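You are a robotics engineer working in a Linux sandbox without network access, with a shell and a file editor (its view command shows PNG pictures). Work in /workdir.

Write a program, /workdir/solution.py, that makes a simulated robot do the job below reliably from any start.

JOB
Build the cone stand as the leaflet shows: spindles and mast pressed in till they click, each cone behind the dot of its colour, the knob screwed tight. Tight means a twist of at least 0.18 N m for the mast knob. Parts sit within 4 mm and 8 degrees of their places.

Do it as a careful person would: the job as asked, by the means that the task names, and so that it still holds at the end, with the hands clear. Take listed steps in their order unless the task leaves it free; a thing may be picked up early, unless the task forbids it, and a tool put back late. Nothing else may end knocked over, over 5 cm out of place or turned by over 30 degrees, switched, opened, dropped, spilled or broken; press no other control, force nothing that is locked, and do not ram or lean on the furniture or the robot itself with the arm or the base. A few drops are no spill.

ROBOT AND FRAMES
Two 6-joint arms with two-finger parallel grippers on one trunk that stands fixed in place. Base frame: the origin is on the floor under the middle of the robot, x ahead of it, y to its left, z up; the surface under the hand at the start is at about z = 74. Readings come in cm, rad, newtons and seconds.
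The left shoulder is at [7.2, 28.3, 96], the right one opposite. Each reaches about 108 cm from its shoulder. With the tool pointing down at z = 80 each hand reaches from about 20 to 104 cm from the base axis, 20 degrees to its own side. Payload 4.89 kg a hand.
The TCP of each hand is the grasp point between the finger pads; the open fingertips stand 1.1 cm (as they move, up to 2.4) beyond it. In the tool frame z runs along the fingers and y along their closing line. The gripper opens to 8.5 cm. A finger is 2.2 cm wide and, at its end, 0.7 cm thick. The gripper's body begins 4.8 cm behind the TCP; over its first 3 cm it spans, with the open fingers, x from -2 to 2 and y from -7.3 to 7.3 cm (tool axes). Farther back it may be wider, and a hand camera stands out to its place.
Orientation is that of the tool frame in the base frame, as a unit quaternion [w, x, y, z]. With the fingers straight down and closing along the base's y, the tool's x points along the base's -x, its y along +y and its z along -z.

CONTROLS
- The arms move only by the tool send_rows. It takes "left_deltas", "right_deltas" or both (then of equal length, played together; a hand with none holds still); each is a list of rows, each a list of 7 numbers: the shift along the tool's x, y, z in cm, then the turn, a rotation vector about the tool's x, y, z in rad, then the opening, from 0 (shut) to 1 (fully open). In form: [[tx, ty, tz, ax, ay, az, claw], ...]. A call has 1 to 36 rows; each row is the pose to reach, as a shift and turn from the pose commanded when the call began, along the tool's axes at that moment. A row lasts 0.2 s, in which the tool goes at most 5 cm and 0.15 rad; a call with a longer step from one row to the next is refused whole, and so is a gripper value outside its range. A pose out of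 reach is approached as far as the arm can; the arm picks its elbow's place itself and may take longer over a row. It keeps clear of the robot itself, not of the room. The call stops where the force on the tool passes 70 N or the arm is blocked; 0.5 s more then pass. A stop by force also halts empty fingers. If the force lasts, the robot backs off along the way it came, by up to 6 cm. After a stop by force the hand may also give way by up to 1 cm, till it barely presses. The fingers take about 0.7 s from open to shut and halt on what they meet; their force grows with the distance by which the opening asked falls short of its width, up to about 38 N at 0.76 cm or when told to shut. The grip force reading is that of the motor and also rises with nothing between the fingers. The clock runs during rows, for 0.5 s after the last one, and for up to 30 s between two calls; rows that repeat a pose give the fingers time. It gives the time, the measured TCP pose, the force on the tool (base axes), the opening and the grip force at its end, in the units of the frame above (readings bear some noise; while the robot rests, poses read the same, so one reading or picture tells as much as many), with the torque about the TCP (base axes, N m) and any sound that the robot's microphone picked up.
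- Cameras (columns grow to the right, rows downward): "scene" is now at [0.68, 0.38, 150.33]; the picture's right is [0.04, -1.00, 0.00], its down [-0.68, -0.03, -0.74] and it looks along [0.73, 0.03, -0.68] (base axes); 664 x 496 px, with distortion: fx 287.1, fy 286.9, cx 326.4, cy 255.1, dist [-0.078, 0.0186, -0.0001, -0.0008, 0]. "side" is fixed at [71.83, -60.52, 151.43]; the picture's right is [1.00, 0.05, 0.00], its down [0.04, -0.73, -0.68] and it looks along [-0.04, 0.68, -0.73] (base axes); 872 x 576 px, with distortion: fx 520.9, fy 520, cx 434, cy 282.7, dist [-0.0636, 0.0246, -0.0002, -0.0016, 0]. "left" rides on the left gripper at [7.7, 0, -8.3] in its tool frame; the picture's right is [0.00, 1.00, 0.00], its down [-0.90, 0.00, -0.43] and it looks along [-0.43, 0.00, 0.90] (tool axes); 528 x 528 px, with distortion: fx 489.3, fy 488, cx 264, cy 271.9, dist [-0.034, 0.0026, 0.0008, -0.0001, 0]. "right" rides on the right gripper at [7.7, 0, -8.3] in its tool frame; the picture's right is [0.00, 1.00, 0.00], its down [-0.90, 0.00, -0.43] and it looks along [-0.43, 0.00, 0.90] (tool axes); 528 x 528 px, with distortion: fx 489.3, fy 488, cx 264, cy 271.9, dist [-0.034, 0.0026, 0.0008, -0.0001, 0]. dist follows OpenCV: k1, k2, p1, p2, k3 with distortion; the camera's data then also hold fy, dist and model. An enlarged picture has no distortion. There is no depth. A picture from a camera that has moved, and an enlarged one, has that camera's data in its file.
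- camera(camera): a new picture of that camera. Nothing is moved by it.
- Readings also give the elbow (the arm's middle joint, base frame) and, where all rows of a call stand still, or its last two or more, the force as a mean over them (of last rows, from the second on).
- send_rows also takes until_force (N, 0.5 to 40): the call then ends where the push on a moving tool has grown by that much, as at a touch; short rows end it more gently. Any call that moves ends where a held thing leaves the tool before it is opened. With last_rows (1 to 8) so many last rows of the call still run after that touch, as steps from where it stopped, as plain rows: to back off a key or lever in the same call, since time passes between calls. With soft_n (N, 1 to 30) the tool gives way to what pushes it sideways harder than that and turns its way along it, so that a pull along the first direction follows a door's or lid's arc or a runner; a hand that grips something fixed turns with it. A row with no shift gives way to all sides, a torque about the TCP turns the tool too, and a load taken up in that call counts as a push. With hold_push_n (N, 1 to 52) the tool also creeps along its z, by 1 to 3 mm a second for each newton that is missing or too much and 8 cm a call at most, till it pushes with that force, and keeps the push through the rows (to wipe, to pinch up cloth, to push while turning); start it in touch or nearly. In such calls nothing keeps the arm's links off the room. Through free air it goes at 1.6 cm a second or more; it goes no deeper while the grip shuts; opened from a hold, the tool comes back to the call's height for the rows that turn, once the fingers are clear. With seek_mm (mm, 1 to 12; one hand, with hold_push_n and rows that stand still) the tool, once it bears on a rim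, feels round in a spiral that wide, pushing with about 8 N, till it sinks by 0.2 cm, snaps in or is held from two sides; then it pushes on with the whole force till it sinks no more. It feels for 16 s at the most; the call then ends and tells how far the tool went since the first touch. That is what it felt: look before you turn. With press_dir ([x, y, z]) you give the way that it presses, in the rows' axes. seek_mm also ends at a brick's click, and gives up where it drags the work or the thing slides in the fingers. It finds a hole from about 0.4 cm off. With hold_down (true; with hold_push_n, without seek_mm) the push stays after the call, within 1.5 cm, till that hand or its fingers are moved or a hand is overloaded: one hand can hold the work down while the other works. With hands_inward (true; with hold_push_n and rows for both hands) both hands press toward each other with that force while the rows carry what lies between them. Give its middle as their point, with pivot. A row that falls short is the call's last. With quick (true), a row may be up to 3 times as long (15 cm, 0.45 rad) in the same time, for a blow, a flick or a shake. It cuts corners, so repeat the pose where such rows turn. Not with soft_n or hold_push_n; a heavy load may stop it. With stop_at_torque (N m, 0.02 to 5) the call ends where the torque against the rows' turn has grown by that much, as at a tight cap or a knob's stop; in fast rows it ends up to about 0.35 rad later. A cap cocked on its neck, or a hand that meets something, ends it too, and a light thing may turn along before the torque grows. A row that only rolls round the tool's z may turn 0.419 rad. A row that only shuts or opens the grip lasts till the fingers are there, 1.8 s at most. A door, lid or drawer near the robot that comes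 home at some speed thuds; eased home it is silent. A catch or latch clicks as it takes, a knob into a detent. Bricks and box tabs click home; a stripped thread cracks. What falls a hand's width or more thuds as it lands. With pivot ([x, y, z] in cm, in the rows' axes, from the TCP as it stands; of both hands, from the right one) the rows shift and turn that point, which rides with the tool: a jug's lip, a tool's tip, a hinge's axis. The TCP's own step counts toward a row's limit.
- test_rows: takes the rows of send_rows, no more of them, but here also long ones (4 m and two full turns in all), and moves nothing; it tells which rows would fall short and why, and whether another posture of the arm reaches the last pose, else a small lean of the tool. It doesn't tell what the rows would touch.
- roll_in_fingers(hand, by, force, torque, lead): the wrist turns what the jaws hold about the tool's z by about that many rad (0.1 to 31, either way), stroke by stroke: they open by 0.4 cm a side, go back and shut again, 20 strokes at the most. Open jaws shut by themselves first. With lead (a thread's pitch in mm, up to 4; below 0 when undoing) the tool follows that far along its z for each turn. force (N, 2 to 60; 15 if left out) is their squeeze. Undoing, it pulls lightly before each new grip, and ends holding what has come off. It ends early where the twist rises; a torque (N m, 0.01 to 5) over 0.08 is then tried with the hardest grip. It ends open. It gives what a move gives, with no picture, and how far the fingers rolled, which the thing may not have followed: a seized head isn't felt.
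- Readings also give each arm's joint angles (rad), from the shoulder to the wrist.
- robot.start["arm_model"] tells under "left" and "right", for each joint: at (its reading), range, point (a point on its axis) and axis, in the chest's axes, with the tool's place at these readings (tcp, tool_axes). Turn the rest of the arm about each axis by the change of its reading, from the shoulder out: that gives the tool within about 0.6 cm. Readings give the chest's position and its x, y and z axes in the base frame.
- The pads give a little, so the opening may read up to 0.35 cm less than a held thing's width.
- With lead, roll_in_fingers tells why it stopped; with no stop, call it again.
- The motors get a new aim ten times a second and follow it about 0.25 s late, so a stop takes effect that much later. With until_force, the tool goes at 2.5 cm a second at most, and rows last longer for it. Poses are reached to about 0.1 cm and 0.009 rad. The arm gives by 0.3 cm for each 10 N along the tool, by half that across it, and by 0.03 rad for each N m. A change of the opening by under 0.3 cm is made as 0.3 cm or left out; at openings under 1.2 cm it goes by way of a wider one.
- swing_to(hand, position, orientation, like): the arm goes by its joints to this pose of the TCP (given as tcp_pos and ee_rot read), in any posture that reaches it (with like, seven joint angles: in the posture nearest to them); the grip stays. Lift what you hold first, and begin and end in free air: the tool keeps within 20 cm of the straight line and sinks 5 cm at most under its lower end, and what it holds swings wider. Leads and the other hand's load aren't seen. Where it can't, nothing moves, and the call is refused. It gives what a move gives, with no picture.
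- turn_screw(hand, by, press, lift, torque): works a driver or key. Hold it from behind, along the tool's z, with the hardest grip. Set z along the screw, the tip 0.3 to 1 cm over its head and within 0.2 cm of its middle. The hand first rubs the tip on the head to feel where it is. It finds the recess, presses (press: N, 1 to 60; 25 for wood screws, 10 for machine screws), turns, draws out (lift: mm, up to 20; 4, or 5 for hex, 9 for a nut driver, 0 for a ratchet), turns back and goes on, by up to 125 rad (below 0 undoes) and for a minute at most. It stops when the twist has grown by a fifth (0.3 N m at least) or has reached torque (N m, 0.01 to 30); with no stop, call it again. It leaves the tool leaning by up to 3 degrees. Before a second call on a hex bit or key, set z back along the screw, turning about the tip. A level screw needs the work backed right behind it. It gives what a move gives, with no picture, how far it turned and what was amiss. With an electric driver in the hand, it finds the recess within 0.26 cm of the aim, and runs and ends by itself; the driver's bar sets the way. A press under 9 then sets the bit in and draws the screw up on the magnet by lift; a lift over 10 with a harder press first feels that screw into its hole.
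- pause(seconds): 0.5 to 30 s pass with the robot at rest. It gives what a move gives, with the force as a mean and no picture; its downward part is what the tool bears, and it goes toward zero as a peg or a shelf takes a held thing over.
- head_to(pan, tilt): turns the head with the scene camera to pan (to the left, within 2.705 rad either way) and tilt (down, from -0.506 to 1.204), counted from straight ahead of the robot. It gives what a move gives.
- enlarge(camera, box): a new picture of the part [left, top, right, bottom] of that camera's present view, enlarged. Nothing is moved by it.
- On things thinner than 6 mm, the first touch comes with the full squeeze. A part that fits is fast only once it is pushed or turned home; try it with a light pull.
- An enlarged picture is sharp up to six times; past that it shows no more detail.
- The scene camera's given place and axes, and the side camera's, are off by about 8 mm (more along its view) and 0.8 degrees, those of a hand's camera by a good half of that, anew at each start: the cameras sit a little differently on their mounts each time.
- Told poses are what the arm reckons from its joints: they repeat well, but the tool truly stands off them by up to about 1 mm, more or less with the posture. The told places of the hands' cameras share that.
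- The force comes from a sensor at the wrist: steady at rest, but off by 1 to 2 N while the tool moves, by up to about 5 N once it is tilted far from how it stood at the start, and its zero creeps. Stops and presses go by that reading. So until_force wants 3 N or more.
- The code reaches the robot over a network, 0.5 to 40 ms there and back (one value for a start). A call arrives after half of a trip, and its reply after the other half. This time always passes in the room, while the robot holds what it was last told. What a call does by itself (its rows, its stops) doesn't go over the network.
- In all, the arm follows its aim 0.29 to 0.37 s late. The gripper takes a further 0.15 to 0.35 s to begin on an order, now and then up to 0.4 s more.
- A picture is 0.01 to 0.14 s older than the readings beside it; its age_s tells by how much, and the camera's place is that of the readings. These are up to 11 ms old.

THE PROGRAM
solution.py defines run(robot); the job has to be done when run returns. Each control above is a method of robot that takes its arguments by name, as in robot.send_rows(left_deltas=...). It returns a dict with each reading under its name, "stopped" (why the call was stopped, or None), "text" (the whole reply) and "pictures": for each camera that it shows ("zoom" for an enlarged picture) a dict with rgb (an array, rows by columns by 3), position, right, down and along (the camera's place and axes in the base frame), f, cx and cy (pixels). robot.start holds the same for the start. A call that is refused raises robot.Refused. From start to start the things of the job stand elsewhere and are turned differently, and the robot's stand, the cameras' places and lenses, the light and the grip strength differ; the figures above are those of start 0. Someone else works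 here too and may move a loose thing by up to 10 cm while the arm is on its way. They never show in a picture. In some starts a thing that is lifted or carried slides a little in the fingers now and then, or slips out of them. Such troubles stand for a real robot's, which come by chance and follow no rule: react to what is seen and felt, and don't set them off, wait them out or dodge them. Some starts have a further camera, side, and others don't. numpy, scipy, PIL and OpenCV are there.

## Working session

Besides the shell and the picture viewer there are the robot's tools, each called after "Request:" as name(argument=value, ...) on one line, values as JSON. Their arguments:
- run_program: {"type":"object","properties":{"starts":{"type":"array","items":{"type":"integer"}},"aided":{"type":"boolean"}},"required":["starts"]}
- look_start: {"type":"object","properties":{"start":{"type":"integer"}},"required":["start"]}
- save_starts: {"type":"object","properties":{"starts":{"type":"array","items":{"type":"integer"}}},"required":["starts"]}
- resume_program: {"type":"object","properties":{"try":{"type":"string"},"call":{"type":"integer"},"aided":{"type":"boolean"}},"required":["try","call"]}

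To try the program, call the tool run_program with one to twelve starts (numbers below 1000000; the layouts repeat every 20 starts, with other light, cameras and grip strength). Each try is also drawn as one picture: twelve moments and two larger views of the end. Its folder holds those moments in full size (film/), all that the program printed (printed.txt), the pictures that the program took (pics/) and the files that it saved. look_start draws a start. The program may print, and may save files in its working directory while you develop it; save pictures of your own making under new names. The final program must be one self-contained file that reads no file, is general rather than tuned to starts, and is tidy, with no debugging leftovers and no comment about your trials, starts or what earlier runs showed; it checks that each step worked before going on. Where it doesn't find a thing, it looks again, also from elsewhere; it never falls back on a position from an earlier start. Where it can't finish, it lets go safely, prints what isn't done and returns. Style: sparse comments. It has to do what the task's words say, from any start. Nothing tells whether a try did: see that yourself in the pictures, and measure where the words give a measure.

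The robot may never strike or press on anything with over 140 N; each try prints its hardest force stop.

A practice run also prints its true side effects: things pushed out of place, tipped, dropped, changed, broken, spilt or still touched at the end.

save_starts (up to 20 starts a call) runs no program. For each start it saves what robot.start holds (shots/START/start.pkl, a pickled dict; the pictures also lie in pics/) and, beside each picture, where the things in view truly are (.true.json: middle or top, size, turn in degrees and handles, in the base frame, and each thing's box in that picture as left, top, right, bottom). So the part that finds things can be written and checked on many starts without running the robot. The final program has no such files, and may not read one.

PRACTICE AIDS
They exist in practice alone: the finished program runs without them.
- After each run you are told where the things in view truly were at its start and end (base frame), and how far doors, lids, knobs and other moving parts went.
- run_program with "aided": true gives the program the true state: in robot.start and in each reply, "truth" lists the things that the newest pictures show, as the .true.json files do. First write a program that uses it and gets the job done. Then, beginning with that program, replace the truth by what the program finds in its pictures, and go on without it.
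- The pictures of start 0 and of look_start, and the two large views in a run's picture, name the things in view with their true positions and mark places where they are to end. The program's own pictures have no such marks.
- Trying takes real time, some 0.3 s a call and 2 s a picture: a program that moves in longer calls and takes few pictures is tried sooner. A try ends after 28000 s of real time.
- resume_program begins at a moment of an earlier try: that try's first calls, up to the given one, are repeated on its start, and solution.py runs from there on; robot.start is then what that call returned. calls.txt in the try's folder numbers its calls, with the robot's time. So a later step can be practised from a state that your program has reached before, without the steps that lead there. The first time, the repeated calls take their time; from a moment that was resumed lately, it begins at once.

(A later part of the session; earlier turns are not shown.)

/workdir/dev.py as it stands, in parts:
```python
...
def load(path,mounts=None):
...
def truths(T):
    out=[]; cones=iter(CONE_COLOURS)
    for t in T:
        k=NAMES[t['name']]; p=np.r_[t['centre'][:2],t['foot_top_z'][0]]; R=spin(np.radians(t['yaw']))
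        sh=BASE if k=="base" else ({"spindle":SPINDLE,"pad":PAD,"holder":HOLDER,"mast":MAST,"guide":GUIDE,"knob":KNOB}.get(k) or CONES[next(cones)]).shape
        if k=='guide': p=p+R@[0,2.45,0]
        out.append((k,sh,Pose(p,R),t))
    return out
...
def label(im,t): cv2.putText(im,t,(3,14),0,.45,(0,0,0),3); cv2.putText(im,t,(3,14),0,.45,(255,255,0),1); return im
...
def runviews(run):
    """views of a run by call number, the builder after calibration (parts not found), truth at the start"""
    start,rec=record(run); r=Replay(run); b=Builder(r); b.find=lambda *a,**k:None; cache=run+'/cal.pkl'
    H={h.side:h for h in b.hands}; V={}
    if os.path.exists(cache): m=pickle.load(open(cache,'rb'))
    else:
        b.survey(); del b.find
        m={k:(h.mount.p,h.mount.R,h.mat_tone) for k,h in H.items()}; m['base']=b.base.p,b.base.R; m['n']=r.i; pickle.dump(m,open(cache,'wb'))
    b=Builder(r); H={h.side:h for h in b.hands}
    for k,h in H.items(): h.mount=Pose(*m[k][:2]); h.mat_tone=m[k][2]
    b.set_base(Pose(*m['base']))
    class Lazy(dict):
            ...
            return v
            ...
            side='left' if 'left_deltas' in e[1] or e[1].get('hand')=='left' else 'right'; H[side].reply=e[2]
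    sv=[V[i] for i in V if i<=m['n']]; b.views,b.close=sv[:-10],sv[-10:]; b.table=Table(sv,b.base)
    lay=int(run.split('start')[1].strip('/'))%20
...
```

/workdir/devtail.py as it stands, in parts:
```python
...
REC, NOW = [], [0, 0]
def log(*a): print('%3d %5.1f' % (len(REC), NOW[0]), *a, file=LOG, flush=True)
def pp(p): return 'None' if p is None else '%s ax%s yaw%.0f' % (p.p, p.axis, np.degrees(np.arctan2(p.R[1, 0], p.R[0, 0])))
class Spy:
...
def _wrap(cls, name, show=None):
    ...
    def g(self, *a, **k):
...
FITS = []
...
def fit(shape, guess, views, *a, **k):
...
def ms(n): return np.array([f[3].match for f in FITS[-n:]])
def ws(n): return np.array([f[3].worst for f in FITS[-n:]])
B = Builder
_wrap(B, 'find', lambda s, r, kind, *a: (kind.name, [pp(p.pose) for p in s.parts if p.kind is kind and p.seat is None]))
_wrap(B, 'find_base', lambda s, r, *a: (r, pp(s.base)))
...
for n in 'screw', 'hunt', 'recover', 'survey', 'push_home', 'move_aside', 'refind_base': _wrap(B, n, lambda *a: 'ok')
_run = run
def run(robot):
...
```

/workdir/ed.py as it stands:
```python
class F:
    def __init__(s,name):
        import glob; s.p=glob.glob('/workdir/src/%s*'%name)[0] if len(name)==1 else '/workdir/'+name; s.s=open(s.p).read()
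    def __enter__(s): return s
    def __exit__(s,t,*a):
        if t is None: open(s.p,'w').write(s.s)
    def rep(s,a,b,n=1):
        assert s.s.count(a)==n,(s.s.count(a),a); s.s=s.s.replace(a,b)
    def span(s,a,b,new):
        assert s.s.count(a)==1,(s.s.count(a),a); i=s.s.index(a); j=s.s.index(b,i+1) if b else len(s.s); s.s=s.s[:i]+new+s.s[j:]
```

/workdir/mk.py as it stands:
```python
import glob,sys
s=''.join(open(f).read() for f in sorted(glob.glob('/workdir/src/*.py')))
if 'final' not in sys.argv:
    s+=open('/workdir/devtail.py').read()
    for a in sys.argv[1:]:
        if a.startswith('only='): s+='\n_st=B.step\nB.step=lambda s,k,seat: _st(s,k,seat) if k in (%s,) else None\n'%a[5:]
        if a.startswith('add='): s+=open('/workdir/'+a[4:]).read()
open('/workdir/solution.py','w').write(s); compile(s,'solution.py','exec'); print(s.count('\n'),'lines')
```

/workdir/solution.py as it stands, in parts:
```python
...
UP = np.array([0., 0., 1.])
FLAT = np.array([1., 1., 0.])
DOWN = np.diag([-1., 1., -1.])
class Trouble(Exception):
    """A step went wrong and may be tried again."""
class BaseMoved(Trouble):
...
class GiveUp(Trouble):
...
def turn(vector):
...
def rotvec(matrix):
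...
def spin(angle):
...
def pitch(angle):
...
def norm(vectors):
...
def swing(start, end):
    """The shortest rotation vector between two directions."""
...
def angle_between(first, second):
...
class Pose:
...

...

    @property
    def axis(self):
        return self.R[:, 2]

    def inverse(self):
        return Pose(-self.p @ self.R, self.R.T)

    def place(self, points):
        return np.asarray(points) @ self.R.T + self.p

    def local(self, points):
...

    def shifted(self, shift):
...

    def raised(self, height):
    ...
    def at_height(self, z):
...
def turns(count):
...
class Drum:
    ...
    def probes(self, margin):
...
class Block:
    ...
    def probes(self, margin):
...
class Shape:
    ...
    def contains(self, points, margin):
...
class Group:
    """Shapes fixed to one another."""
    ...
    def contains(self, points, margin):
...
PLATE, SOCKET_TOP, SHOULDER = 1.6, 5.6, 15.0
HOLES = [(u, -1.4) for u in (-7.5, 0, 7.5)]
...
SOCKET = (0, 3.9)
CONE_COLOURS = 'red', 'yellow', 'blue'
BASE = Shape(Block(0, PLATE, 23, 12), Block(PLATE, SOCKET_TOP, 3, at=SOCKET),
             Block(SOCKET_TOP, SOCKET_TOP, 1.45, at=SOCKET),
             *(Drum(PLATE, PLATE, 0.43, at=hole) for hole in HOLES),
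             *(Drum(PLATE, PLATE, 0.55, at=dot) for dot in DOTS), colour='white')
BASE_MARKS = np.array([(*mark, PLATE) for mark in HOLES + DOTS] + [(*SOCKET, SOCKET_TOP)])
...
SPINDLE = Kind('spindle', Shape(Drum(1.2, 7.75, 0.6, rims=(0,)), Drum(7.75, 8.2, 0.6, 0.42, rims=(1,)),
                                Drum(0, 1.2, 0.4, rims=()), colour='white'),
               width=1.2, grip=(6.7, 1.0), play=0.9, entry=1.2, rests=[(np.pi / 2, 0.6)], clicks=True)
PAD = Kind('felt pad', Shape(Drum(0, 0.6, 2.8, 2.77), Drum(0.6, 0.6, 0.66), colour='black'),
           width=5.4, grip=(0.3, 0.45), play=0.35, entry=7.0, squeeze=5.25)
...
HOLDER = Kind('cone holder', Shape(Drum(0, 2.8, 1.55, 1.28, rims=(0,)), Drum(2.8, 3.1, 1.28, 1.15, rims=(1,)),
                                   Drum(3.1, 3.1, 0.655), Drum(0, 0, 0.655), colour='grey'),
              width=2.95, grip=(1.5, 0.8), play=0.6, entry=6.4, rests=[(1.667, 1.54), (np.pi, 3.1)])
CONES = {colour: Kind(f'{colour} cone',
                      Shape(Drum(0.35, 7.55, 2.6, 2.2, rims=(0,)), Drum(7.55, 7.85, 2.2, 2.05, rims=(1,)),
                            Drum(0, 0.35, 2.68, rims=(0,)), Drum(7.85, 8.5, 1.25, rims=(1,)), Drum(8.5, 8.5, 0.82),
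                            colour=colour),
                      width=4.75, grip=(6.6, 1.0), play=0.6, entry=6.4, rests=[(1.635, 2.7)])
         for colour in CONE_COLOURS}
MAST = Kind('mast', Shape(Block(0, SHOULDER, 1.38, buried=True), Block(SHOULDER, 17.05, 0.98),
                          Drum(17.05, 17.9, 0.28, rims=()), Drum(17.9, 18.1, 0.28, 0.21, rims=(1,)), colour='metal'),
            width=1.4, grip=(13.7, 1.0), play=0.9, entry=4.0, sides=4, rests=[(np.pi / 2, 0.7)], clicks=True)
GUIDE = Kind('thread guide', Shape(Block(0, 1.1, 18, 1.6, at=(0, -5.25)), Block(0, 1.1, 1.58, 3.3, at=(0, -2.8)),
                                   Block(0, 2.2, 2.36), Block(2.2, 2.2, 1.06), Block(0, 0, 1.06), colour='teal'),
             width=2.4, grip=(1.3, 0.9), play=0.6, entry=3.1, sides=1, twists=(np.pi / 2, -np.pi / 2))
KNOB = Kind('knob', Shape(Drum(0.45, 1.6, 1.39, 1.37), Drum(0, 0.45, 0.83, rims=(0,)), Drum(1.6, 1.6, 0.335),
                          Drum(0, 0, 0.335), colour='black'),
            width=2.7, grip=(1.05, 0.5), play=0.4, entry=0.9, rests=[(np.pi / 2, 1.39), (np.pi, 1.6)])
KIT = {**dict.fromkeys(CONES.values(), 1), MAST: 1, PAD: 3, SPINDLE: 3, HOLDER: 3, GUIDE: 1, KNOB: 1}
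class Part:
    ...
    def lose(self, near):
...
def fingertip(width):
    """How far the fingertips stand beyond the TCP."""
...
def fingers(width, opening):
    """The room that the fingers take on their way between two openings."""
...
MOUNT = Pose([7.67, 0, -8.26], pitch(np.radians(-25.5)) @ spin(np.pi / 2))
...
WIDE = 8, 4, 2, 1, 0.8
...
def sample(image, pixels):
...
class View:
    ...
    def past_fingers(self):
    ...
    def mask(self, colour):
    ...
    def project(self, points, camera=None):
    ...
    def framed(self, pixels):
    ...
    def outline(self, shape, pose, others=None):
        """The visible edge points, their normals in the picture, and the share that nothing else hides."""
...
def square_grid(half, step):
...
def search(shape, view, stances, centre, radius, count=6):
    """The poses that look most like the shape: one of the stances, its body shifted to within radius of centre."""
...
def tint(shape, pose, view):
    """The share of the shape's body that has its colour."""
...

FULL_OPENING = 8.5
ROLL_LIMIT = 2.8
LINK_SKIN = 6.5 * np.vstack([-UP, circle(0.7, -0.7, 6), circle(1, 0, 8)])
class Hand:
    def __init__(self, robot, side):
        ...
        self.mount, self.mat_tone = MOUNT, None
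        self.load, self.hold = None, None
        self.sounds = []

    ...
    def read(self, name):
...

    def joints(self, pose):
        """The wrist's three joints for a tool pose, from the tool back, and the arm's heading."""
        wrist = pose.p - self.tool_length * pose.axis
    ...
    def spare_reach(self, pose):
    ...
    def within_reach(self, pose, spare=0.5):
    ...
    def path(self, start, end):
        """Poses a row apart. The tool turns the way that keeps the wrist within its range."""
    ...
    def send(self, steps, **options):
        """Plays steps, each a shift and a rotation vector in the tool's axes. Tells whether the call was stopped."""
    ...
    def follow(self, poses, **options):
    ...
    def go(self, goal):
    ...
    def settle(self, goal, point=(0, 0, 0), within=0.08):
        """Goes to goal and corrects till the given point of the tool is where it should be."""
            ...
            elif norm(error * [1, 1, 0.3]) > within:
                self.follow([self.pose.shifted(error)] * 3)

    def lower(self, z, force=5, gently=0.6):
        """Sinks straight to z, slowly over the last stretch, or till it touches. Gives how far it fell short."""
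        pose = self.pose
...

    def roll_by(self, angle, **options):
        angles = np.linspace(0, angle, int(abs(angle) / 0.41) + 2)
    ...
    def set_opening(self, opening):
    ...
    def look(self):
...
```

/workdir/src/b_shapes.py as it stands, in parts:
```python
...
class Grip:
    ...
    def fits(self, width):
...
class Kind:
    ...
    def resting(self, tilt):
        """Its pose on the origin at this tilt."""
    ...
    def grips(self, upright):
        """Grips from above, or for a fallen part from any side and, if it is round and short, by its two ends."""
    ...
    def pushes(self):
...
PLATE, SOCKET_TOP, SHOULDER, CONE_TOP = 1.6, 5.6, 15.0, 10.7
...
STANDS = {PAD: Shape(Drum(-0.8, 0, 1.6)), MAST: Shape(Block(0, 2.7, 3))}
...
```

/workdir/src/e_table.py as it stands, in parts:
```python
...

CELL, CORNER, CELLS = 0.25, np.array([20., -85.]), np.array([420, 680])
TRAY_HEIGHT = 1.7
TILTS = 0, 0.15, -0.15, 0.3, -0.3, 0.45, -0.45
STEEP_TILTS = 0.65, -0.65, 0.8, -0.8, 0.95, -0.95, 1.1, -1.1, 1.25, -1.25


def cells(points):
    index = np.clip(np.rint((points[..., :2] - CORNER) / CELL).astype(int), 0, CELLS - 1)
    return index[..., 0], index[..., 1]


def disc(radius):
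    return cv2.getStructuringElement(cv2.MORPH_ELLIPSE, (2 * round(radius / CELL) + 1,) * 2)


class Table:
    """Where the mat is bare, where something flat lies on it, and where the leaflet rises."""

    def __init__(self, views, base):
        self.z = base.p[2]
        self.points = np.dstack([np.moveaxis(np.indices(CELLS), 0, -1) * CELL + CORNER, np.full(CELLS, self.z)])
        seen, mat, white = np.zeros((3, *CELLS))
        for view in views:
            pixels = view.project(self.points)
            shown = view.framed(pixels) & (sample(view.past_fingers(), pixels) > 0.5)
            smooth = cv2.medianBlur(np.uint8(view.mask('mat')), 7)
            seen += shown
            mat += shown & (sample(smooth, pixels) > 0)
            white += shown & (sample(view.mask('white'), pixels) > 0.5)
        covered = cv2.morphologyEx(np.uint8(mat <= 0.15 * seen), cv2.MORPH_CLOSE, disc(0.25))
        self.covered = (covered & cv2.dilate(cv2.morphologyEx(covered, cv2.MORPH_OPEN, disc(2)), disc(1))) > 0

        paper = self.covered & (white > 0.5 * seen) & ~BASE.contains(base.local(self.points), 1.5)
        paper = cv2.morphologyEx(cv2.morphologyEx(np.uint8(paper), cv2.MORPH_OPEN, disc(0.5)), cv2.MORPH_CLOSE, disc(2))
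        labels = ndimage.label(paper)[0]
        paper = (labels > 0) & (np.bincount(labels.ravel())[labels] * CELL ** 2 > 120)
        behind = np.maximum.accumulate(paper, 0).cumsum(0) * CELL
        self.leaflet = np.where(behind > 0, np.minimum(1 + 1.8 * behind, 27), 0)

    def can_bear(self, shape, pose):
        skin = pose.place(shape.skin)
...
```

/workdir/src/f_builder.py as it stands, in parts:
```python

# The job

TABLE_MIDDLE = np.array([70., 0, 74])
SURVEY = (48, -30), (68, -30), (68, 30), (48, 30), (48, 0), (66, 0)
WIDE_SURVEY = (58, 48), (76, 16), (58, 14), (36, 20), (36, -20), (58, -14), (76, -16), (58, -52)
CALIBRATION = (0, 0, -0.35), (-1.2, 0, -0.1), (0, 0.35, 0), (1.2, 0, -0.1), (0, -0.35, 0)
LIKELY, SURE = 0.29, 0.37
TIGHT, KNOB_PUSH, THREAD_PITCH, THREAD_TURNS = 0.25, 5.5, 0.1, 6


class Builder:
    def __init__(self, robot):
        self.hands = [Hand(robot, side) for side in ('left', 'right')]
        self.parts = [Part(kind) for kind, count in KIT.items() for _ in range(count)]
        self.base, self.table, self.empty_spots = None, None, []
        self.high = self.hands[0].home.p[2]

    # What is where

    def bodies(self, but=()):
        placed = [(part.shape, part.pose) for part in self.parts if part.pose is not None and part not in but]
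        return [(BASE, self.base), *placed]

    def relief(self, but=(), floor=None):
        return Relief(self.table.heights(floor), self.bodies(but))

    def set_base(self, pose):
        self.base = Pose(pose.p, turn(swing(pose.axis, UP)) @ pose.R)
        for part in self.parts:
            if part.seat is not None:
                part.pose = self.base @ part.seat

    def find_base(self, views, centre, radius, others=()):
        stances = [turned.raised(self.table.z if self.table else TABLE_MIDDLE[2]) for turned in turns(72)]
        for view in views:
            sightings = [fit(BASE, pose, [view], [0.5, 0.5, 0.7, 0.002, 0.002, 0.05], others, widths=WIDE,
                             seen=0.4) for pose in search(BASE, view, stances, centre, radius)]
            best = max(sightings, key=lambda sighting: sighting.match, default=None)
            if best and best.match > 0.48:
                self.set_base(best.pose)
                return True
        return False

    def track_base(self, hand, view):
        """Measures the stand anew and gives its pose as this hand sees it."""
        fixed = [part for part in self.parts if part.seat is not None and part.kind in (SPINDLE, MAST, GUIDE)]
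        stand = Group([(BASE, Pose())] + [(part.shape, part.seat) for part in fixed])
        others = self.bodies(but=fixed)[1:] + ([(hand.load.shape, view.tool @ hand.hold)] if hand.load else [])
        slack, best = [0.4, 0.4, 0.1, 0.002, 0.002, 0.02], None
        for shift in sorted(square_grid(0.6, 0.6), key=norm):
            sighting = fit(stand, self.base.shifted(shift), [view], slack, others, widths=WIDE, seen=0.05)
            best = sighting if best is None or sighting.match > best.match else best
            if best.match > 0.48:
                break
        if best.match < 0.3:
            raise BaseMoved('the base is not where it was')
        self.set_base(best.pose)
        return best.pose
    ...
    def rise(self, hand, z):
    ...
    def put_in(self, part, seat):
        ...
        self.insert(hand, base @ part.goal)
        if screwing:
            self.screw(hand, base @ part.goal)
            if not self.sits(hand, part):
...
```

```bash
cd /workdir && python3 - <<'EOF'
from ed import F
with F('d') as f:
    f.rep('FULL_OPENING = 8.5\n','')
    f.rep('''        self.load, self.hold = None, None
''','''        self.load, self.grip, self.hold = None, None, None
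''')
    f.rep('''    def joints(self, pose):
''','''    @property
    def clicked(self):
        return self.sounds[-1:] in (['snap'], ['click'])

    def carried(self, tool):
        return [(self.load.shape, tool @ self.hold)] if self.load else []

    def joints(self, pose):
''')
    f.rep('''                self.follow([self.pose.shifted(error)] * 3)
''','''                self.follow([self.pose.shifted(error)] * 3)
        if norm((goal.place(point) - self.pose.place(point)) * FLAT) > 0.4:
            raise Trouble(f'the {self.side} hand does not reach its aim')
''')
    f.span('''    def lower(self''','''    def roll_by''','''    def rise(self, z):
        if self.pose.p[2] < z - 0.7:
            self.go(self.pose.at_height(z))

    def lower(self, z, force=5, gently=0.6):
        """Sinks straight to z, slowly over the last stretch, or till it touches. Gives how far it fell short."""
        for _ in range(3):
            pose = self.pose
            drop = pose.p[2] - z
            if drop <= 0:
                break
            fast = max(drop - gently, 0)
            depths = np.r_[np.linspace(0, fast, int(np.ceil(fast / 2)) + 1)[1:],
                           np.linspace(fast, drop, int(np.ceil((drop - fast) / 0.15)) + 1)[1:], drop]
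            self.follow([pose.raised(-depth) for depth in depths], until_force=force)
            if 'left the tool' not in (self.reply['stopped'] or '') or self.read('wrist_force')[2] > force / 2:
                break
        return self.pose.p[2] - z

    def press(self, force, rows=8, way=-UP, **options):
        self.send(np.zeros((rows, 6)), hold_push_n=force, press_dir=(way @ self.pose.R).tolist(), **options)

    def is_fast(self):
        """Pulls lightly, and tells whether the held part stays where it is."""
        z = self.pose.p[2]
        self.press(3.5, rows=5, way=UP)
        return self.pose.p[2] - z < 0.7

''')
s=open('src/e_table.py').read()
s=s[:s.index('CELL, CORNER')]+'''CELL, CORNER, CELLS = 0.25, np.array([20., -85.]), np.array([420, 680])
THIN_TRAY, THICK_TRAY = 0.85, 1.7


def cells(points):
    index = np.clip(np.rint((points[..., :2] - CORNER) / CELL).astype(int), 0, CELLS - 1)
    return index[..., 0], index[..., 1]


def disc(radius):
    return cv2.getStructuringElement(cv2.MORPH_ELLIPSE, (2 * round(radius / CELL) + 1,) * 2)


class Table:
    """Where the mat is bare, where something flat lies on it, and where the leaflet rises."""

    def __init__(self, views, base):
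        self.z = base.p[2]
        self.points = np.dstack([np.moveaxis(np.indices(CELLS), 0, -1) * CELL + CORNER, np.full(CELLS, self.z)])
        self.seen, self.mat, self.white = np.zeros((3, *CELLS))
        self.under_base = BASE.contains(base.local(self.points), 0.8)
        self.thickness, self.covered = np.full(CELLS, THICK_TRAY), None
        self.add(views)

        paper = self.covered & (self.white > 0.5 * self.seen) & ~BASE.contains(base.local(self.points), 1.5)
        paper = cv2.morphologyEx(cv2.morphologyEx(np.uint8(paper), cv2.MORPH_OPEN, disc(0.5)), cv2.MORPH_CLOSE, disc(2))
        labels = ndimage.label(paper)[0]
        paper = (labels > 0) & (np.bincount(labels.ravel())[labels] * CELL ** 2 > 120)
        behind = np.maximum.accumulate(paper, 0).cumsum(0) * CELL
        self.leaflet = np.where(behind > 0, np.minimum(1 + 1.8 * behind, 27), 0)

    def add(self, views):
        for view in views:
            pixels = view.project(self.points)
            shown = view.framed(pixels) & (sample(view.past_fingers(), pixels) > 0.5)
            smooth = cv2.medianBlur(np.uint8(view.mask('mat')), 7)
            self.seen += shown
            self.mat += shown & (sample(smooth, pixels) > 0)
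            self.white += shown & (sample(view.mask('white'), pixels) > 0.5)
        covered = np.uint8((self.mat <= np.minimum(0.15 * self.seen, 1)) & ~self.under_base)
        covered = cv2.morphologyEx(covered, cv2.MORPH_CLOSE, disc(0.25))
        self.covered = (covered & cv2.dilate(cv2.morphologyEx(covered, cv2.MORPH_OPEN, disc(2)), disc(1))) > 0

    def mark_thin(self, spots):
        """Takes what lies round these spots for the thin tray."""
        for spot in spots:
            self.thickness[norm((self.points - spot) * FLAT) < 12] = THIN_TRAY

    def heights(self, floor=0.):
        """Flat things count as high as a tray, unless a part that rests on one at height floor shows them lower."""
        flat = np.minimum(self.thickness, floor - self.z) if floor > self.z + 0.4 else self.thickness
        return np.float32(self.z + np.maximum(self.covered * flat, self.leaflet))


class Relief:
    """The height of all that is in the way, widened by a few margins."""
    MARGINS = 0.25, 0.75, 1.5, 2.75

    def __init__(self, heights, bodies):
        for shape, pose in bodies:
            skin = pose.place(shape.skin)
            np.maximum.at(heights, cells(skin), skin[:, 2])
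        self.layers = np.dstack([cv2.dilate(heights, disc(margin)) for margin in self.MARGINS])

    def depth(self, points):
        return (self.layers[cells(points)] - points[:, 2:]).max(0)


def rate(hand, kind, pose, grip, tool, relief, extra_play=0.):
    """The cost of gripping or letting go of a part at this pose, and the lift that keeps the fingers off the ground."""
    lean = angle_between(tool.axis, -UP)
    if lean > 1.3 or abs(tool.R[2, 1]) > 0.3:
        return np.inf, 0
    spare, roll = hand.spare_reach(tool.raised(max(kind.entry, 4) + 1.5)), abs(hand.roll(tool))
    if spare < 0.7 or roll > ROLL_LIMIT - 0.3 * lean:
        return np.inf, 0
    depth = relief.depth(hand.body(tool, fingers(grip.width, grip.opening)))
    lift = max(0, depth[0] + 0.1)
    overlap = grip.depth * np.cos(lean) + 1.1 * np.sin(lean) + 0.15 * kind.width - 0.45
    if lift > (kind.play if pose.axis[2] > 0.9 else max(overlap, kind.play)) + extra_play:
        return np.inf, 0
    crowding = np.clip(depth[1:] - lift, 0, 0.5) @ [8, 3, 0.8]
    strain = 0.25 * max(0, 3 - spare) + 0.01 * norm(tool.p - hand.shoulder) + 0.15 * roll
    return crowding + 2 * lift + 5 * lean + 20 * abs(tool.R[2, 1]) + strain, lift


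def ways_to_take(hands, part, grips, relief):
    """The grips that have room, the best first: each as its cost, the hand, the grip and the part's turn."""
    ways, poses = [], [part.pose @ turned for turned in part.kind.alike]
    for hand, grip in itertools.product(hands, grips):
        costs = []
        for pose in poses:
            tool = pose @ grip.pose
            tried = sum(norm(tool.p - old.p) < 1.5 and abs(tool.R[:, 1] @ old.R[:, 1]) > 0.85 for old in part.tried_grips)
            costs.append(rate(hand, part.kind, pose, grip, tool, relief)[0] + 3 * tried)
        lever = norm((part.pose.place(grip.point) - part.middle) * FLAT)
        cost = min(costs) + 0.4 * lever + 2 * (grip.opening - grip.width < 1.5)
        if cost < np.inf:
            ways.append((cost, hand, grip, part.kind.alike[int(np.argmin(costs))]))
    return sorted(ways, key=first)


def best_release(hand, kind, grip, hold, goals, relief, screwing=False):
    """The cost of the best of these goals, and its number. Screwing wants an upright tool that is wound back."""
    costs, back = [], hold.inverse()
    for goal in goals:
        tool = goal @ back
        cost = rate(hand, kind, goal, grip, tool, relief, 0.4)[0]
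        if screwing:
            cost += 2 * (ROLL_LIMIT - hand.roll(tool)) if angle_between(tool.axis, -UP) < 0.1 else np.inf
        costs.append(cost)
    return min(costs), int(np.argmin(costs))


def best_way(ways, kind, goals, relief, screwing=False):
    """Of the ways to take a part, the one that also suits one of the goals best, or None."""
    least, best = np.inf, None
    for cost, hand, grip, turned in ways:
        if cost + 0.8 < least:
            cost += best_release(hand, kind, grip, grip.pose.inverse(), goals, relief, screwing)[0]
            if cost < least:
                least, best = cost, (hand, grip, turned)
    return best
'''
open('src/e_table.py','w').write(s)

open('src/f_scene.py','w').write('''

# What is where

TABLE_MIDDLE = np.array([70., 0, 74])
LIKELY, SURE = 0.29, 0.37


def slack(kind, pose, shift, height, lean=0.001):
    free_to_turn = kind.sides < 24 or abs(pose.axis[2]) < 0.9
    return [shift, shift, height, lean, lean, 0.1 if free_to_turn else 0.001]


def measure(kind, guesses, views, others, shift, height, **options):
    """Fits a part to the views, and lets it lean only if that matches them clearly better."""
    best = max((fit(kind.shape, guess, views, slack(kind, guess, shift, height), others, **options) for guess in guesses),
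               key=lambda sighting: sighting.match)
    leaning = fit(kind.shape, best.pose, views, slack(kind, best.pose, shift, height + 0.1, 0.2), others, **options)
    return leaning if leaning.match > best.match + 0.1 else best


class Scene:
    def __init__(self):
        self.parts = [Part(kind) for kind, count in KIT.items() for _ in range(count)]
        self.base, self.table, self.stands, self.empty_spots = None, None, [], []

    def loose(self, kind=None):
        return [part for part in self.parts if part.seat is None and part.pose is not None and kind in (None, part.kind)]

    def missing(self, kind):
        return [part for part in self.parts if part.kind is kind and part.pose is None]

    def seated_on(self, pose):
        return [part for part in self.parts if part.seat is not None and norm((part.pose.p - pose.p) * FLAT) < 1]

    def bodies(self, but=()):
        placed = [(part.shape, part.pose) for part in self.parts if part.pose is not None and part not in but]
        return [(BASE, self.base), *placed]

    def relief(self, but=(), floor=0.):
        return Relief(self.table.heights(floor), self.bodies(but) + self.stands)

    def relief_round(self, part):
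        return self.relief([part, *self.seated_on(part.pose)], part.span[0])

    def set_base(self, pose):
        self.base = Pose(pose.p, turn(swing(pose.axis, UP)) @ pose.R)
        for part in self.parts:
            if part.seat is not None:
                part.pose = self.base @ part.seat

    def find_base(self, views, centre, radius, others=()):
        stances = [turned.raised(self.table.z if self.table else TABLE_MIDDLE[2]) for turned in turns(72)]
        for view in views:
            sightings = [fit(BASE, pose, [view], [0.5, 0.5, 0.7, 0.002, 0.002, 0.05], others, widths=WIDE,
                             seen=0.4) for pose in search(BASE, view, stances, centre, radius)]
            best = max(sightings, key=lambda sighting: sighting.match, default=None)
            if best and best.match > 0.48:
                self.set_base(best.pose)
                return True
        return False

    def track_base(self, view, carried=()):
        """Measures the stand anew and gives its pose as this view shows it."""
        fixed = [part for part in self.parts if part.seat is not None and part.kind in (SPINDLE, MAST, GUIDE)]
        stand = Group([(BASE, Pose())] + [(part.shape, part.seat) for part in fixed])
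        others, best = [*self.bodies(but=fixed)[1:], *carried], None
        for shift in sorted(square_grid(0.6, 0.6), key=norm):
            sighting = fit(stand, self.base.shifted(shift), [view], [0.4, 0.4, 0.1, 0.002, 0.002, 0.02], others,
                           widths=WIDE, seen=0.05)
            best = sighting if best is None or sighting.match > best.match else best
            if best.match > 0.48:
                break
        if best.match < 0.3:
            raise BaseMoved('the base is not where it was')
        self.set_base(best.pose)
        return best.pose

    def find(self, kind, views, centre, radius, floors, tilts, more_views=()):
        """Gives poses to the parts of this kind that have none, as far as the pictures show them."""
        missing, shape, others, relief, found = self.missing(kind), kind.shape, self.bodies(), self.relief(), []
        known = [other.place(body.middle) for body, other in others]

        def best_finds(least):
            kept = []
            for score, pose in sorted(found, key=first, reverse=True):
                middle = pose.place(shape.middle)
                if score > least and all(norm(middle - other.place(shape.middle)) > kind.width + 0.5 for other in kept):
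                    kept.append(pose)
            return kept[:len(missing)]

        for floor, tilt, view in itertools.product(floors, tilts, views):
            if len(best_finds(SURE)) == len(missing):
                break
            taken = np.array(known + [pose.place(shape.middle) for pose in best_finds(SURE)])
            for pose in search(shape, view, kind.stances(self.table.z + floor, tilt), centre, radius):
                if norm(taken - pose.place(shape.middle)).min() < 0.7 + 0.7 * (tilt == 0):
                    continue
                rough = fit(shape, pose, [view], slack(kind, pose, 0.7, 1), others, seen=0.4)
                if rough.worst < 0.2 or tint(shape, rough.pose, view) < 0.4:
                    continue
                fine = measure(kind, [rough.pose], [*views, *more_views], others, 0.7, 1, widths=WIDE, seen=0.5)
                skin, middle = fine.pose.place(shape.skin), fine.pose.place(shape.middle)
                borne = skin[:, 2].min() > self.table.z - 0.6 and relief.depth(skin)[1] > -2.4
                if borne and self.table.leaflet[cells(middle)] < 4:
                    doubts = sum(norm(middle - spot) < 1.5 for spot in self.empty_spots) + 0.5 * (tilt != 0)
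                    found.append(((rough.worst + 2 * fine.worst) / 3 - 0.07 * doubts + 0.035 * (tilt != 0), fine.pose))
        for part, pose in zip(missing, best_finds(LIKELY)):
            part.pose = pose

    def take_stock(self, views, close_views):
        """Maps the table and finds the parts, with the stands that some of them come on."""
        self.table = Table(views + close_views, self.base)
        for kind in KIT:
            on_left = kind in (PAD, SPINDLE, HOLDER)
            self.find(kind, views[::-1] if on_left else views, TABLE_MIDDLE, 60, [1.7 if kind is PAD else 0.6],
                      [0, *kind.rests], close_views)
        for part in self.loose():
            floor = part.span[0] - self.table.z
            if part.kind in STANDS and part.upright and floor > (2 if part.kind is PAD else 0.4):
                self.stands.append((STANDS[part.kind], part.pose))
        self.table.mark_thin([part.middle for part in self.loose() if part.kind not in (PAD, SPINDLE, HOLDER)
                              and abs(part.span[0] - self.table.z - THIN_TRAY) < 0.4])

    def review(self, views, centre):
        """Follows loose parts that these views show to have been moved."""
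        for part in self.loose():
            old, kind = part.pose, part.kind
            sighting = fit(part.shape, old, views, slack(kind, old, 0.3, 0.3), self.bodies(but=[part]), seen=0.6)
            if sighting.views == len(views) and sighting.worst < 0.2 and not self.missing(kind):
                part.pose = None
                self.find(kind, views, centre, 22, [0.6], [0, *kind.rests])
                part.pose = part.pose or old

    def examine(self, part, views):
        """Measures a loose part's pose from close by, as far as the views can show it."""
        shape, others = part.shape, self.bodies(but=[part])
        views = [view for view in views if view.outline(shape, part.pose, others)[2] > 0.25]
        if not views:
            return
        body = part.pose.place(shape.pieces[0].probes(0).mean(0))
        guesses = [part.pose] + (search(shape, views[0], [part.pose], body, 2, 1) if len(views) == 1 else [])
        best = measure(part.kind, guesses, views, others, 0.3, 0.3, widths=(6, 3, 1.5, 0.8))
        if best.worst < LIKELY - 0.03 or tint(shape, best.pose, views[0]) < 0.25:
            self.empty_spots.append(part.middle)
            part.lose(part.middle)
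            raise Trouble(f'the {part.kind.name} is not where it was')
        part.pose = best.pose

    def resting_places(self, kind):
        """Lists of poses on the bare mat in front of the base: standing if the part can, else lying or leaning."""
        relief = self.relief()
        crowded = cv2.dilate(np.uint8(relief.layers[..., -1] > self.table.z + 0.1), disc(3))
        spots = self.table.points[::16, ::16][crowded[::16, ::16] == 0]
        spots = spots[np.argsort(norm(spots - self.base.p + [22, 0, 0]))][:12:2]
        for tilt in [*kind.rests[:1], 1.1] if kind is SPINDLE else [0, *kind.rests[:1]]:
            rests = [heading @ kind.resting(tilt) @ side for heading in turns(12)
                     for side in turns(2 if tilt and kind.sides > 1 else 1)]
            for spot in spots:
                goals = [rest.shifted(spot) for rest in rests]
                if goals := [goal for goal in goals if relief.depth(goal.place(kind.shape.skin))[2] < 0.05]:
                    yield goals
''')
s=open('src/f_scene.py').read()
s=s.replace('''                    doubts = sum(norm(middle - spot) < 1.5 for spot in self.empty_spots) + 0.5 * (tilt != 0)
                    found.append(((rough.worst + 2 * fine.worst) / 3 - 0.07 * doubts + 0.035 * (tilt != 0), fine.pose))
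''','''                    doubts = sum(norm(middle - spot) < 1.5 for spot in self.empty_spots)
                    found.append(((rough.worst + 2 * fine.worst) / 3 - 0.07 * doubts, fine.pose))
''').replace('''            if len(best_finds(SURE)) == len(missing):
''','''            if len(best_finds(LIKELY + 0.02 if tilt and more_views else SURE)) == len(missing):
''').replace("< 0.7 + 0.7 * (tilt == 0):","< 1.4:")
open('src/f_scene.py','w').write(s)

import os
os.remove('src/f_builder.py')
open('src/g_builder.py','w').write('''

# The job

SURVEY = (48, -30), (68, -30), (68, 30), (48, 30), (48, 0), (66, 0)
WIDE_SURVEY = (58, 48), (76, 16), (58, 14), (36, 20), (36, -20), (58, -14), (76, -16), (58, -52)
HUNT = list(itertools.product((56, 82), (-50, -25, 0, 25, 50), [0]))
CALIBRATION = (0, 0, -0.35), (-1.2, 0, -0.1), (0, 0.35, 0), (1.2, 0, -0.1), (0, -0.35, 0)
TIGHT, KNOB_PUSH, THREAD_PITCH, THREAD_TURNS = 0.25, 5.5, 0.1, 6


class Builder:
    def __init__(self, robot):
        self.hands, self.scene = [Hand(robot, side) for side in ('left', 'right')], Scene()
        self.high = self.hands[0].home.p[2]

    # Looking round

    def park(self, but=None):
        for hand in self.hands:
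            if hand is not but and norm(hand.pose.p - hand.home.p) > 1:
                hand.rise(self.high - 7)
                hand.go(hand.home)

    def overview(self, hand, x, y, yaw=0):
        self.park(but=hand)
        hand.rise(self.high - 7)
        hand.opening = hand.opening if hand.load else FULL_OPENING
        hand.go(Pose([x, y, self.high + 6 * bool(hand.load)], spin(yaw) @ DOWN))
        return hand.look()

    def look_from_two_sides(self, point, hand=None, steeply=False):
        hand = hand or max(self.hands, key=lambda h: h.spare_reach(Pose(point, DOWN)) + 10 * (h.pose.p[0] > 45))
        back, aside, yaw = (-1, 0, 1.1) if steeply else (8, 9, 0.6)
        return [self.overview(hand, point[0] - back, point[1] + aside * side, -yaw * side) for side in (1, -1)]

    def calibrate(self, hand):
        """Finds how the camera sits on the hand from several views of the base, and gives those views."""
        self.park(but=hand)
        start, views = self.scene.base, []
        middle = start.place(BASE_MARKS.mean(0))
        heading = spin(hand.joints(Pose(middle, DOWN))[3])
        for yaw, aside, ahead in CALIBRATION:
            axes = heading @ turn([aside, ahead, 0]) @ spin(yaw) @ DOWN @ MOUNT.R
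            pose = Pose(middle, axes) @ Pose(-35 * UP) @ MOUNT.inverse()
            hand.go(pose.at_height(max(pose.p[2], start.p[2] + 24.5)))
            views.append(hand.look())

        def unpack(x):
            return MOUNT @ Pose(x[:3], turn(x[3:6])), Pose(start.p + x[6:9], spin(x[9]) @ start.R)

        def errors(x):
            mount, base = unpack(x)
            misses = [view.project(base.place(BASE_MARKS), view.tool @ mount) - pixels for view, pixels in marks]
            return np.r_[np.ravel(misses), x[:3] / 3, x[3:6] / 0.03]

        base = start
        for shifts in square_grid(1, 1), [0], [0]:
            marks = []
            for view in views:
                best = max((fit(BASE, base.shifted(shift), [view], [1, 1, 1, 0.01, 0.01, 0.02],
                                widths=WIDE, seen=0.6) for shift in shifts), key=lambda s: s.match)
                if best.match > 0.48:
                    marks.append((view, view.project(best.pose.place(BASE_MARKS))))
            if len(marks) < 4:
                return []
            result = least_squares(errors, np.zeros(10), loss='soft_l1', f_scale=0.5)
            hand.mount, base = unpack(result.x)
        self.scene.set_base(base)
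        return views if np.std(result.fun) < 0.5 else []

    def survey(self):
        """Maps the table, calibrates both cameras, finds the parts, and gives the close views of the base."""
        for hand in self.hands:
            hand.rise(self.high)
        views = [self.overview(self.hands[y < 0], x, y) for x, y in SURVEY]
        fresh, close_views, waiting = views[::-1], [], list(self.hands)
        for spot in WIDE_SURVEY:
            if self.scene.find_base(fresh, TABLE_MIDDLE, 60):
                while waiting and (new := self.calibrate(waiting[0])):
                    close_views, waiting = close_views + new, waiting[1:]
            if not waiting:
                self.scene.take_stock(views, close_views)
                return close_views
            fresh = [self.overview(self.hands[y < 0], x, y) for x, y in (SURVEY[-1], spot)]
            views += fresh
        raise GiveUp('the base was not found')

    def hunt(self, part):
        """Looks for a part, first where it was last seen, then over the whole table; the second time from higher up."""
        scene, kind, again = self.scene, part.kind, part.hunts > 0
        part.hunts += 1
        lacking, near = len(scene.missing(kind)), TABLE_MIDDLE if part.last_seen is None else part.last_seen
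        for spot in [near, *sorted(np.array(HUNT, float), key=lambda spot: norm(spot - near))]:
            views = self.look_from_two_sides(spot, steeply=again)
            scene.table.add(views)
            scene.find(kind, views, spot, 22, [0.6], [0, *kind.rests])
            if len(scene.missing(kind)) == lacking and (again or spot is near):
                floors = [0.6, CONE_TOP, PLATE + SHOULDER] if kind in (MAST, GUIDE, KNOB) else [0.6, 4]
                scene.find(kind, views, spot, 16, floors, [0, *kind.rests, 0.4, 0.8, 1.2])
            if spot is near:
                scene.review(views, near)
            if len(scene.missing(kind)) < lacking:
                return

    def refind_base(self, hand=None):
        for steeply in False, True:
            views = self.look_from_two_sides(self.scene.base.p, hand, steeply)
            for view in views:
                if self.scene.find_base([view], self.scene.base.p, 16, view.hand.carried(view.tool)):
                    return
        raise GiveUp('the base was not found')

    # Moving parts

    def travel(self, hand, goal):
        """Goes to goal over the top of all that is in the way."""
        self.park(but=hand)
        relief, jaws, start = self.scene.relief(), fingers(hand.opening, hand.opening), hand.pose

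        def body(tool):
            return np.vstack([hand.body(tool, jaws), *(pose.place(shape.skin) for shape, pose in hand.carried(tool))])

        z = self.scene.table.z + 11.5 + max(pose.p[2] - body(pose)[:, 2].min() for pose in (start, goal))
        while True:
            up, over = (hand.within_reach(pose.at_height(max(z, pose.p[2]))) for pose in (start, goal))
            if z > self.high + 8 or max(relief.depth(body(pose))[2] for pose in [up, *hand.path(up, over)]) < -1.2:
                break
            z += 1.5
        hand.rise(up.p[2])
        hand.go(over)
        if over.p[2] > goal.p[2] + 1:
            hand.go(goal)

    def ways_to_take(self, part):
        relief = self.scene.relief_round(part)
        return (part.upright and ways_to_take(self.hands, part, part.kind.grips(upright=True), relief)
                or ways_to_take(self.hands, part, part.kind.grips(upright=False), relief))

    def take(self, part, hand, grip, turned):
        scene, kind = self.scene, part.kind
        part.pose = part.pose @ turned

        def above(height):
            tool = part.pose @ grip.pose
            tips = tool.place(fingers(grip.width, grip.opening).skin)[:, 2].min()
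            return hand.within_reach(tool.raised(height - tips))

        hand.opening = grip.opening
        part.tried_grips.append(part.pose @ grip.pose)
        self.travel(hand, above(max(part.span[1] + 5, scene.table.z + 11.5)))
        views = [hand.look()]
        scene.examine(part, views)
        hand.settle(hand.within_reach((part.pose @ grip.pose).at_height(hand.pose.p[2])), within=0.3)
        hand.lower(above(part.span[1] + 0.8).p[2], force=7, gently=0)
        scene.examine(part, [*views, hand.look()])

        tool = part.pose @ grip.pose
        cost, lift = rate(hand, kind, part.pose, grip, tool, scene.relief_round(part), 0.15)
        if cost == np.inf:
            raise Trouble(f'there is no room to grip the {kind.name}')
        hand.settle(tool.at_height(hand.pose.p[2]))
        if hand.lower(tool.p[2] + lift) > 0.3:
            raise Trouble(f'the fingers met something beside the {kind.name}')
        hand.set_opening(kind.squeeze)
        if not grip.fits(hand.width):
            raise Trouble(f'the {kind.name} is not between the fingers')

        # The flat fingers centre the part and square it to their faces.
        seen = hand.pose.inverse() @ part.pose
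        R = pitch(rotvec(seen.R @ grip.pose.R)[1]) @ grip.pose.R.T
        hand.load, hand.grip, hand.hold = part, grip, Pose(seen.place(grip.point) * [1, 0, 1] - R @ grip.point, R)
        part.lose(part.middle)

    def check_hold(self, hand, view):
        """Makes sure that the part is still held, and follows it where it has slid in the fingers.

        One view tells little along its own direction, so the plainest kind of slide that fits is taken."""
        kind, held, axes = hand.load.kind, view.tool @ hand.hold, view.tool.R
        pivot = view.tool.place((fingertip(hand.width) - hand.grip.depth) * UP)

        def best_fit(shifts, leeway, frame):
            return max((fit(kind.held, held.shifted(shift), [view], leeway, frame=frame, pivot=pivot + shift,
                            widths=(8, 4, 2, 0.8) if len(shifts) > 1 else (4, 2, 1, 0.8)) for shift in shifts),
                       key=lambda sighting: sighting.match)

        level = np.c_[np.cross(axes[:, 1], -UP), axes[:, 1], -UP]
        best = best_fit([0 * UP], [0.04, 0.08, 0.06, 0.008, 0.004, 0.005], axes)
        sunk = best_fit(np.outer((-0.5, 0, 0.4, 0.8, 1.2), -UP), [0.04, 0.08, 0.3, 0.008, 0.05, 0.005], level)
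        anyhow = best_fit([axes @ shift for shift in itertools.product((-0.5, 0, 0.5), [0], (-0.4, 0, 0.5, 1))],
                          [0.3, 0.08, 0.3, 0.008, 0.12, 0.01], axes)
        for sighting, gain in (sunk, 0.08), (anyhow, 0.12):
            best = sighting if sighting.match > best.match + gain else best
        if hand.width < 0.3 or (kind is PAD and tint(kind.shape, best.pose, view) < 0.5):
            hand.load.lose(held.p)
            hand.load = None
            raise Trouble(f'the {kind.name} is no longer held')
        if best.match > 0.25:
            hand.hold = view.tool.inverse() @ best.pose

    def carry(self, hand, goals, hover, screwing=False):
        """Brings the held part above the best of the goals and gives that goal's number."""
        kind, relief = hand.load.kind, self.scene.relief(self.scene.seated_on(goals[0]))
        cost, best = best_release(hand, kind, hand.grip, hand.hold, goals, relief, screwing)
        if cost == np.inf:
            raise Trouble(f'the {kind.name} cannot be put in as it is held')
        self.travel(hand, (goals[best] @ hand.hold.inverse()).raised(hover))
        return best

    def let_go(self, hand):
        part = hand.load
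        part.pose, hand.load = hand.pose @ hand.hold, None
        hand.set_opening(hand.grip.opening)
        hand.rise(max(hand.pose.p[2] + 3, part.span[1] + 5.5))

    def set_down(self, hand, goals):
        goal = goals[self.carry(hand, goals, 4)]
        self.check_hold(hand, hand.look())
        tool = goal @ hand.hold.inverse()
        hand.go(tool.raised(3))
        hand.lower(tool.p[2] - 0.3, force=4, gently=1.2)
        self.let_go(hand)

    def move_aside(self, part, ways):
        """Puts the part on the bare mat, standing if that can be done. Tells whether there was a way."""
        relief = self.scene.relief([part])
        for goals in self.scene.resting_places(part.kind) if ways else ():
            if way := best_way(ways, part.kind, goals, relief):
                self.take(part, *way)
                self.set_down(way[0], goals)
                return True
        return False

    def make_room(self, part):
        """Moves the nearest loose neighbour of a part that the fingers cannot get at."""
        for other in sorted(self.scene.loose(), key=lambda other: norm((other.middle - part.middle) * FLAT)):
            near = other is not part and norm((other.middle - part.middle) * FLAT) < 9 + part.shape.radius
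            if near and self.move_aside(other, self.ways_to_take(other)):
                return
        raise GiveUp(f'the {part.kind.name} cannot be gripped where it lies')

    def recover(self):
        """Gets both hands empty and clear after a step has gone wrong."""
        for hand in self.hands:
            with contextlib.suppress(Trouble):
                if hand.load:
                    self.check_hold(hand, hand.look())
                    kind, relief = hand.load.kind, self.scene.relief()
                    for goals in self.scene.resting_places(kind):
                        if best_release(hand, kind, hand.grip, hand.hold, goals, relief)[0] < np.inf:
                            self.set_down(hand, goals)
                            break
            with contextlib.suppress(Trouble):
                if hand.load:
                    part, hand.load = hand.load, None
                    part.lose((hand.pose @ hand.hold).p)
                    if hand.width > 0.3:
                        hand.lower(self.scene.table.z + 3, force=4)
                hand.set_opening(max(hand.opening, min(hand.width + 1.5, FULL_OPENING)))
                hand.rise(min(hand.pose.p[2] + 10, self.high))

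    # Putting together

    def insert(self, hand, goal, attempt):
        """Lowers the held part onto its seat, feeling for the way in where it catches. Tells whether it went in."""
        kind, tool = hand.load.kind, goal @ hand.hold.inverse()
        z = tool.p[2]
        hand.sounds.clear()
        hand.settle(tool.raised(kind.entry + 0.8), hand.hold.p)
        if kind is KNOB:
            return self.start_thread(hand, z, attempt)
        if hand.lower(z + kind.entry - 0.6, gently=2) < 0.3:
            hand.lower(z - 0.2)
        for reach in (5, 9) if kind is not PAD else ():
            if hand.pose.p[2] - z > (0.7 if kind.clicks else 0.4) and hand.width > 0.3 and not hand.clicked:
                hand.press(8, rows=2, seek_mm=reach)
                hand.lower(z - 0.2)
        entered = hand.pose.p[2] - z < kind.entry - (0.5 if kind.clicks else 1.2) and hand.width > 0.3
        if not (kind.clicks and entered):
            return entered or hand.clicked
        for force in (15, 21) if kind is MAST or attempt else (16,):
            if not hand.clicked:
                hand.press(force)
        return hand.clicked or kind is MAST or attempt > 1 or hand.is_fast()

    def push_home(self, part):
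        """Presses on a part's top, round the spindle or mast that it is on. Gives the hand that did it."""
        kind = part.kind
        ways = ways_to_take(self.hands, part, kind.pushes(), self.scene.relief_round(part))
        if not ways:
            raise Trouble(f'the {kind.name} cannot be pushed home')
        _, hand, push, turned = ways[0]
        tool = part.pose @ turned @ push.pose
        hand.opening = push.opening
        self.travel(hand, hand.within_reach(tool.raised(kind.entry + 1.5)))
        hand.settle(tool.raised(kind.entry + 1.5))
        hand.lower(tool.p[2] - 0.1, force=8, gently=1.5)
        if kind.clicks or kind is KNOB:
            hand.press(32)
        hand.rise(hand.pose.p[2] + kind.entry + 2)
        hand.set_opening(kind.width + 2.5)
        return hand

    def sits(self, hand, part, seat):
        part.pose, view = self.scene.base @ seat, hand.look()
        goal = self.scene.track_base(view) @ seat
        sighting = fit(part.shape, goal, [view], slack(part.kind, goal, 0.1, 0.25), self.scene.bodies(but=[part]))
        off = sighting.pose.place(part.shape.middle) - goal.place(part.shape.middle)
        return sighting.match > 0.3 and norm(off * FLAT) < 0.35 and abs(off[2]) < 0.35

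    def finish(self, part, seat, hand=None):
        """Sees that the part sits in its place. It is pushed home unless the given hand finds it there."""
        part.pose = self.scene.base @ seat
        if not (hand and self.sits(hand, part, seat)) and not self.sits(self.push_home(part), part, seat):
            part.lose(part.middle)
            raise Trouble(f'the {part.kind.name} does not sit in its place')
        part.seat = seat
        self.scene.set_base(self.scene.base)

    def start_thread(self, hand, z, attempt):
        """Sets the knob on the stud and gives it a first turn. Tells whether the thread has taken it."""
        hand.lower(z + 0.3, force=4, gently=2)
        if attempt:
            hand.press(KNOB_PUSH, rows=2, seek_mm=3)
        hand.press(KNOB_PUSH - 1, rows=3)
        axis = hand.hold.place(hand.grip.point) * FLAT
        angles = np.arange(0.14, max(hand.roll(hand.pose) + ROLL_LIMIT, 0.2), 0.14)[:36]
        hand.send([np.r_[axis - spin(a) @ axis, 0, 0, a] for a in angles], hold_push_n=KNOB_PUSH - 1)
        return hand.width > 0.3 and (attempt > 2 or hand.is_fast())

    def regrip(self, hand, point):
        """Lets go of the knob, winds the wrist back and grips again with the TCP at point."""
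        hand.set_opening(KNOB.width + 1.2)
        hand.send([(0, 0, -0.3, 0, 0, 0)])
        hand.roll_by(hand.roll(hand.pose) - ROLL_LIMIT)
        hand.settle(Pose(point, turn(swing(hand.pose.axis, -UP)) @ hand.pose.R))
        hand.set_opening(0.)
        if not hand.grip.fits(hand.width):
            raise Trouble('the knob is not on the mast')

    def tighten(self, hand):
        """Turns in small steps till the knob is tight, the wrist ends or the fingers slide. Gives turn and twist."""
        hand.press(KNOB_PUSH, rows=3, hold_down=True)
        zero, height, turned, twist = hand.read('torque')[2], hand.pose.p[2], 0, 0
        while twist < TIGHT and hand.roll(hand.pose) > 0.3 - ROLL_LIMIT and hand.pose.p[2] > height - 0.3:
            angle = np.clip(1.2 * (TIGHT - twist), 0.06, 0.3)
            hand.send([(0, 0, 0, 0, 0, angle)] * 3, hold_push_n=KNOB_PUSH, hold_down=True)
            turned, twist = turned + angle, hand.read('torque')[2] - zero
        return turned, twist

    def screw(self, hand, goal, to_go):
        """Runs the knob down stroke by stroke, by an angle of about to_go, and tightens it.

        The hand presses throughout, since the twist alone would spring the mast from its catch."""
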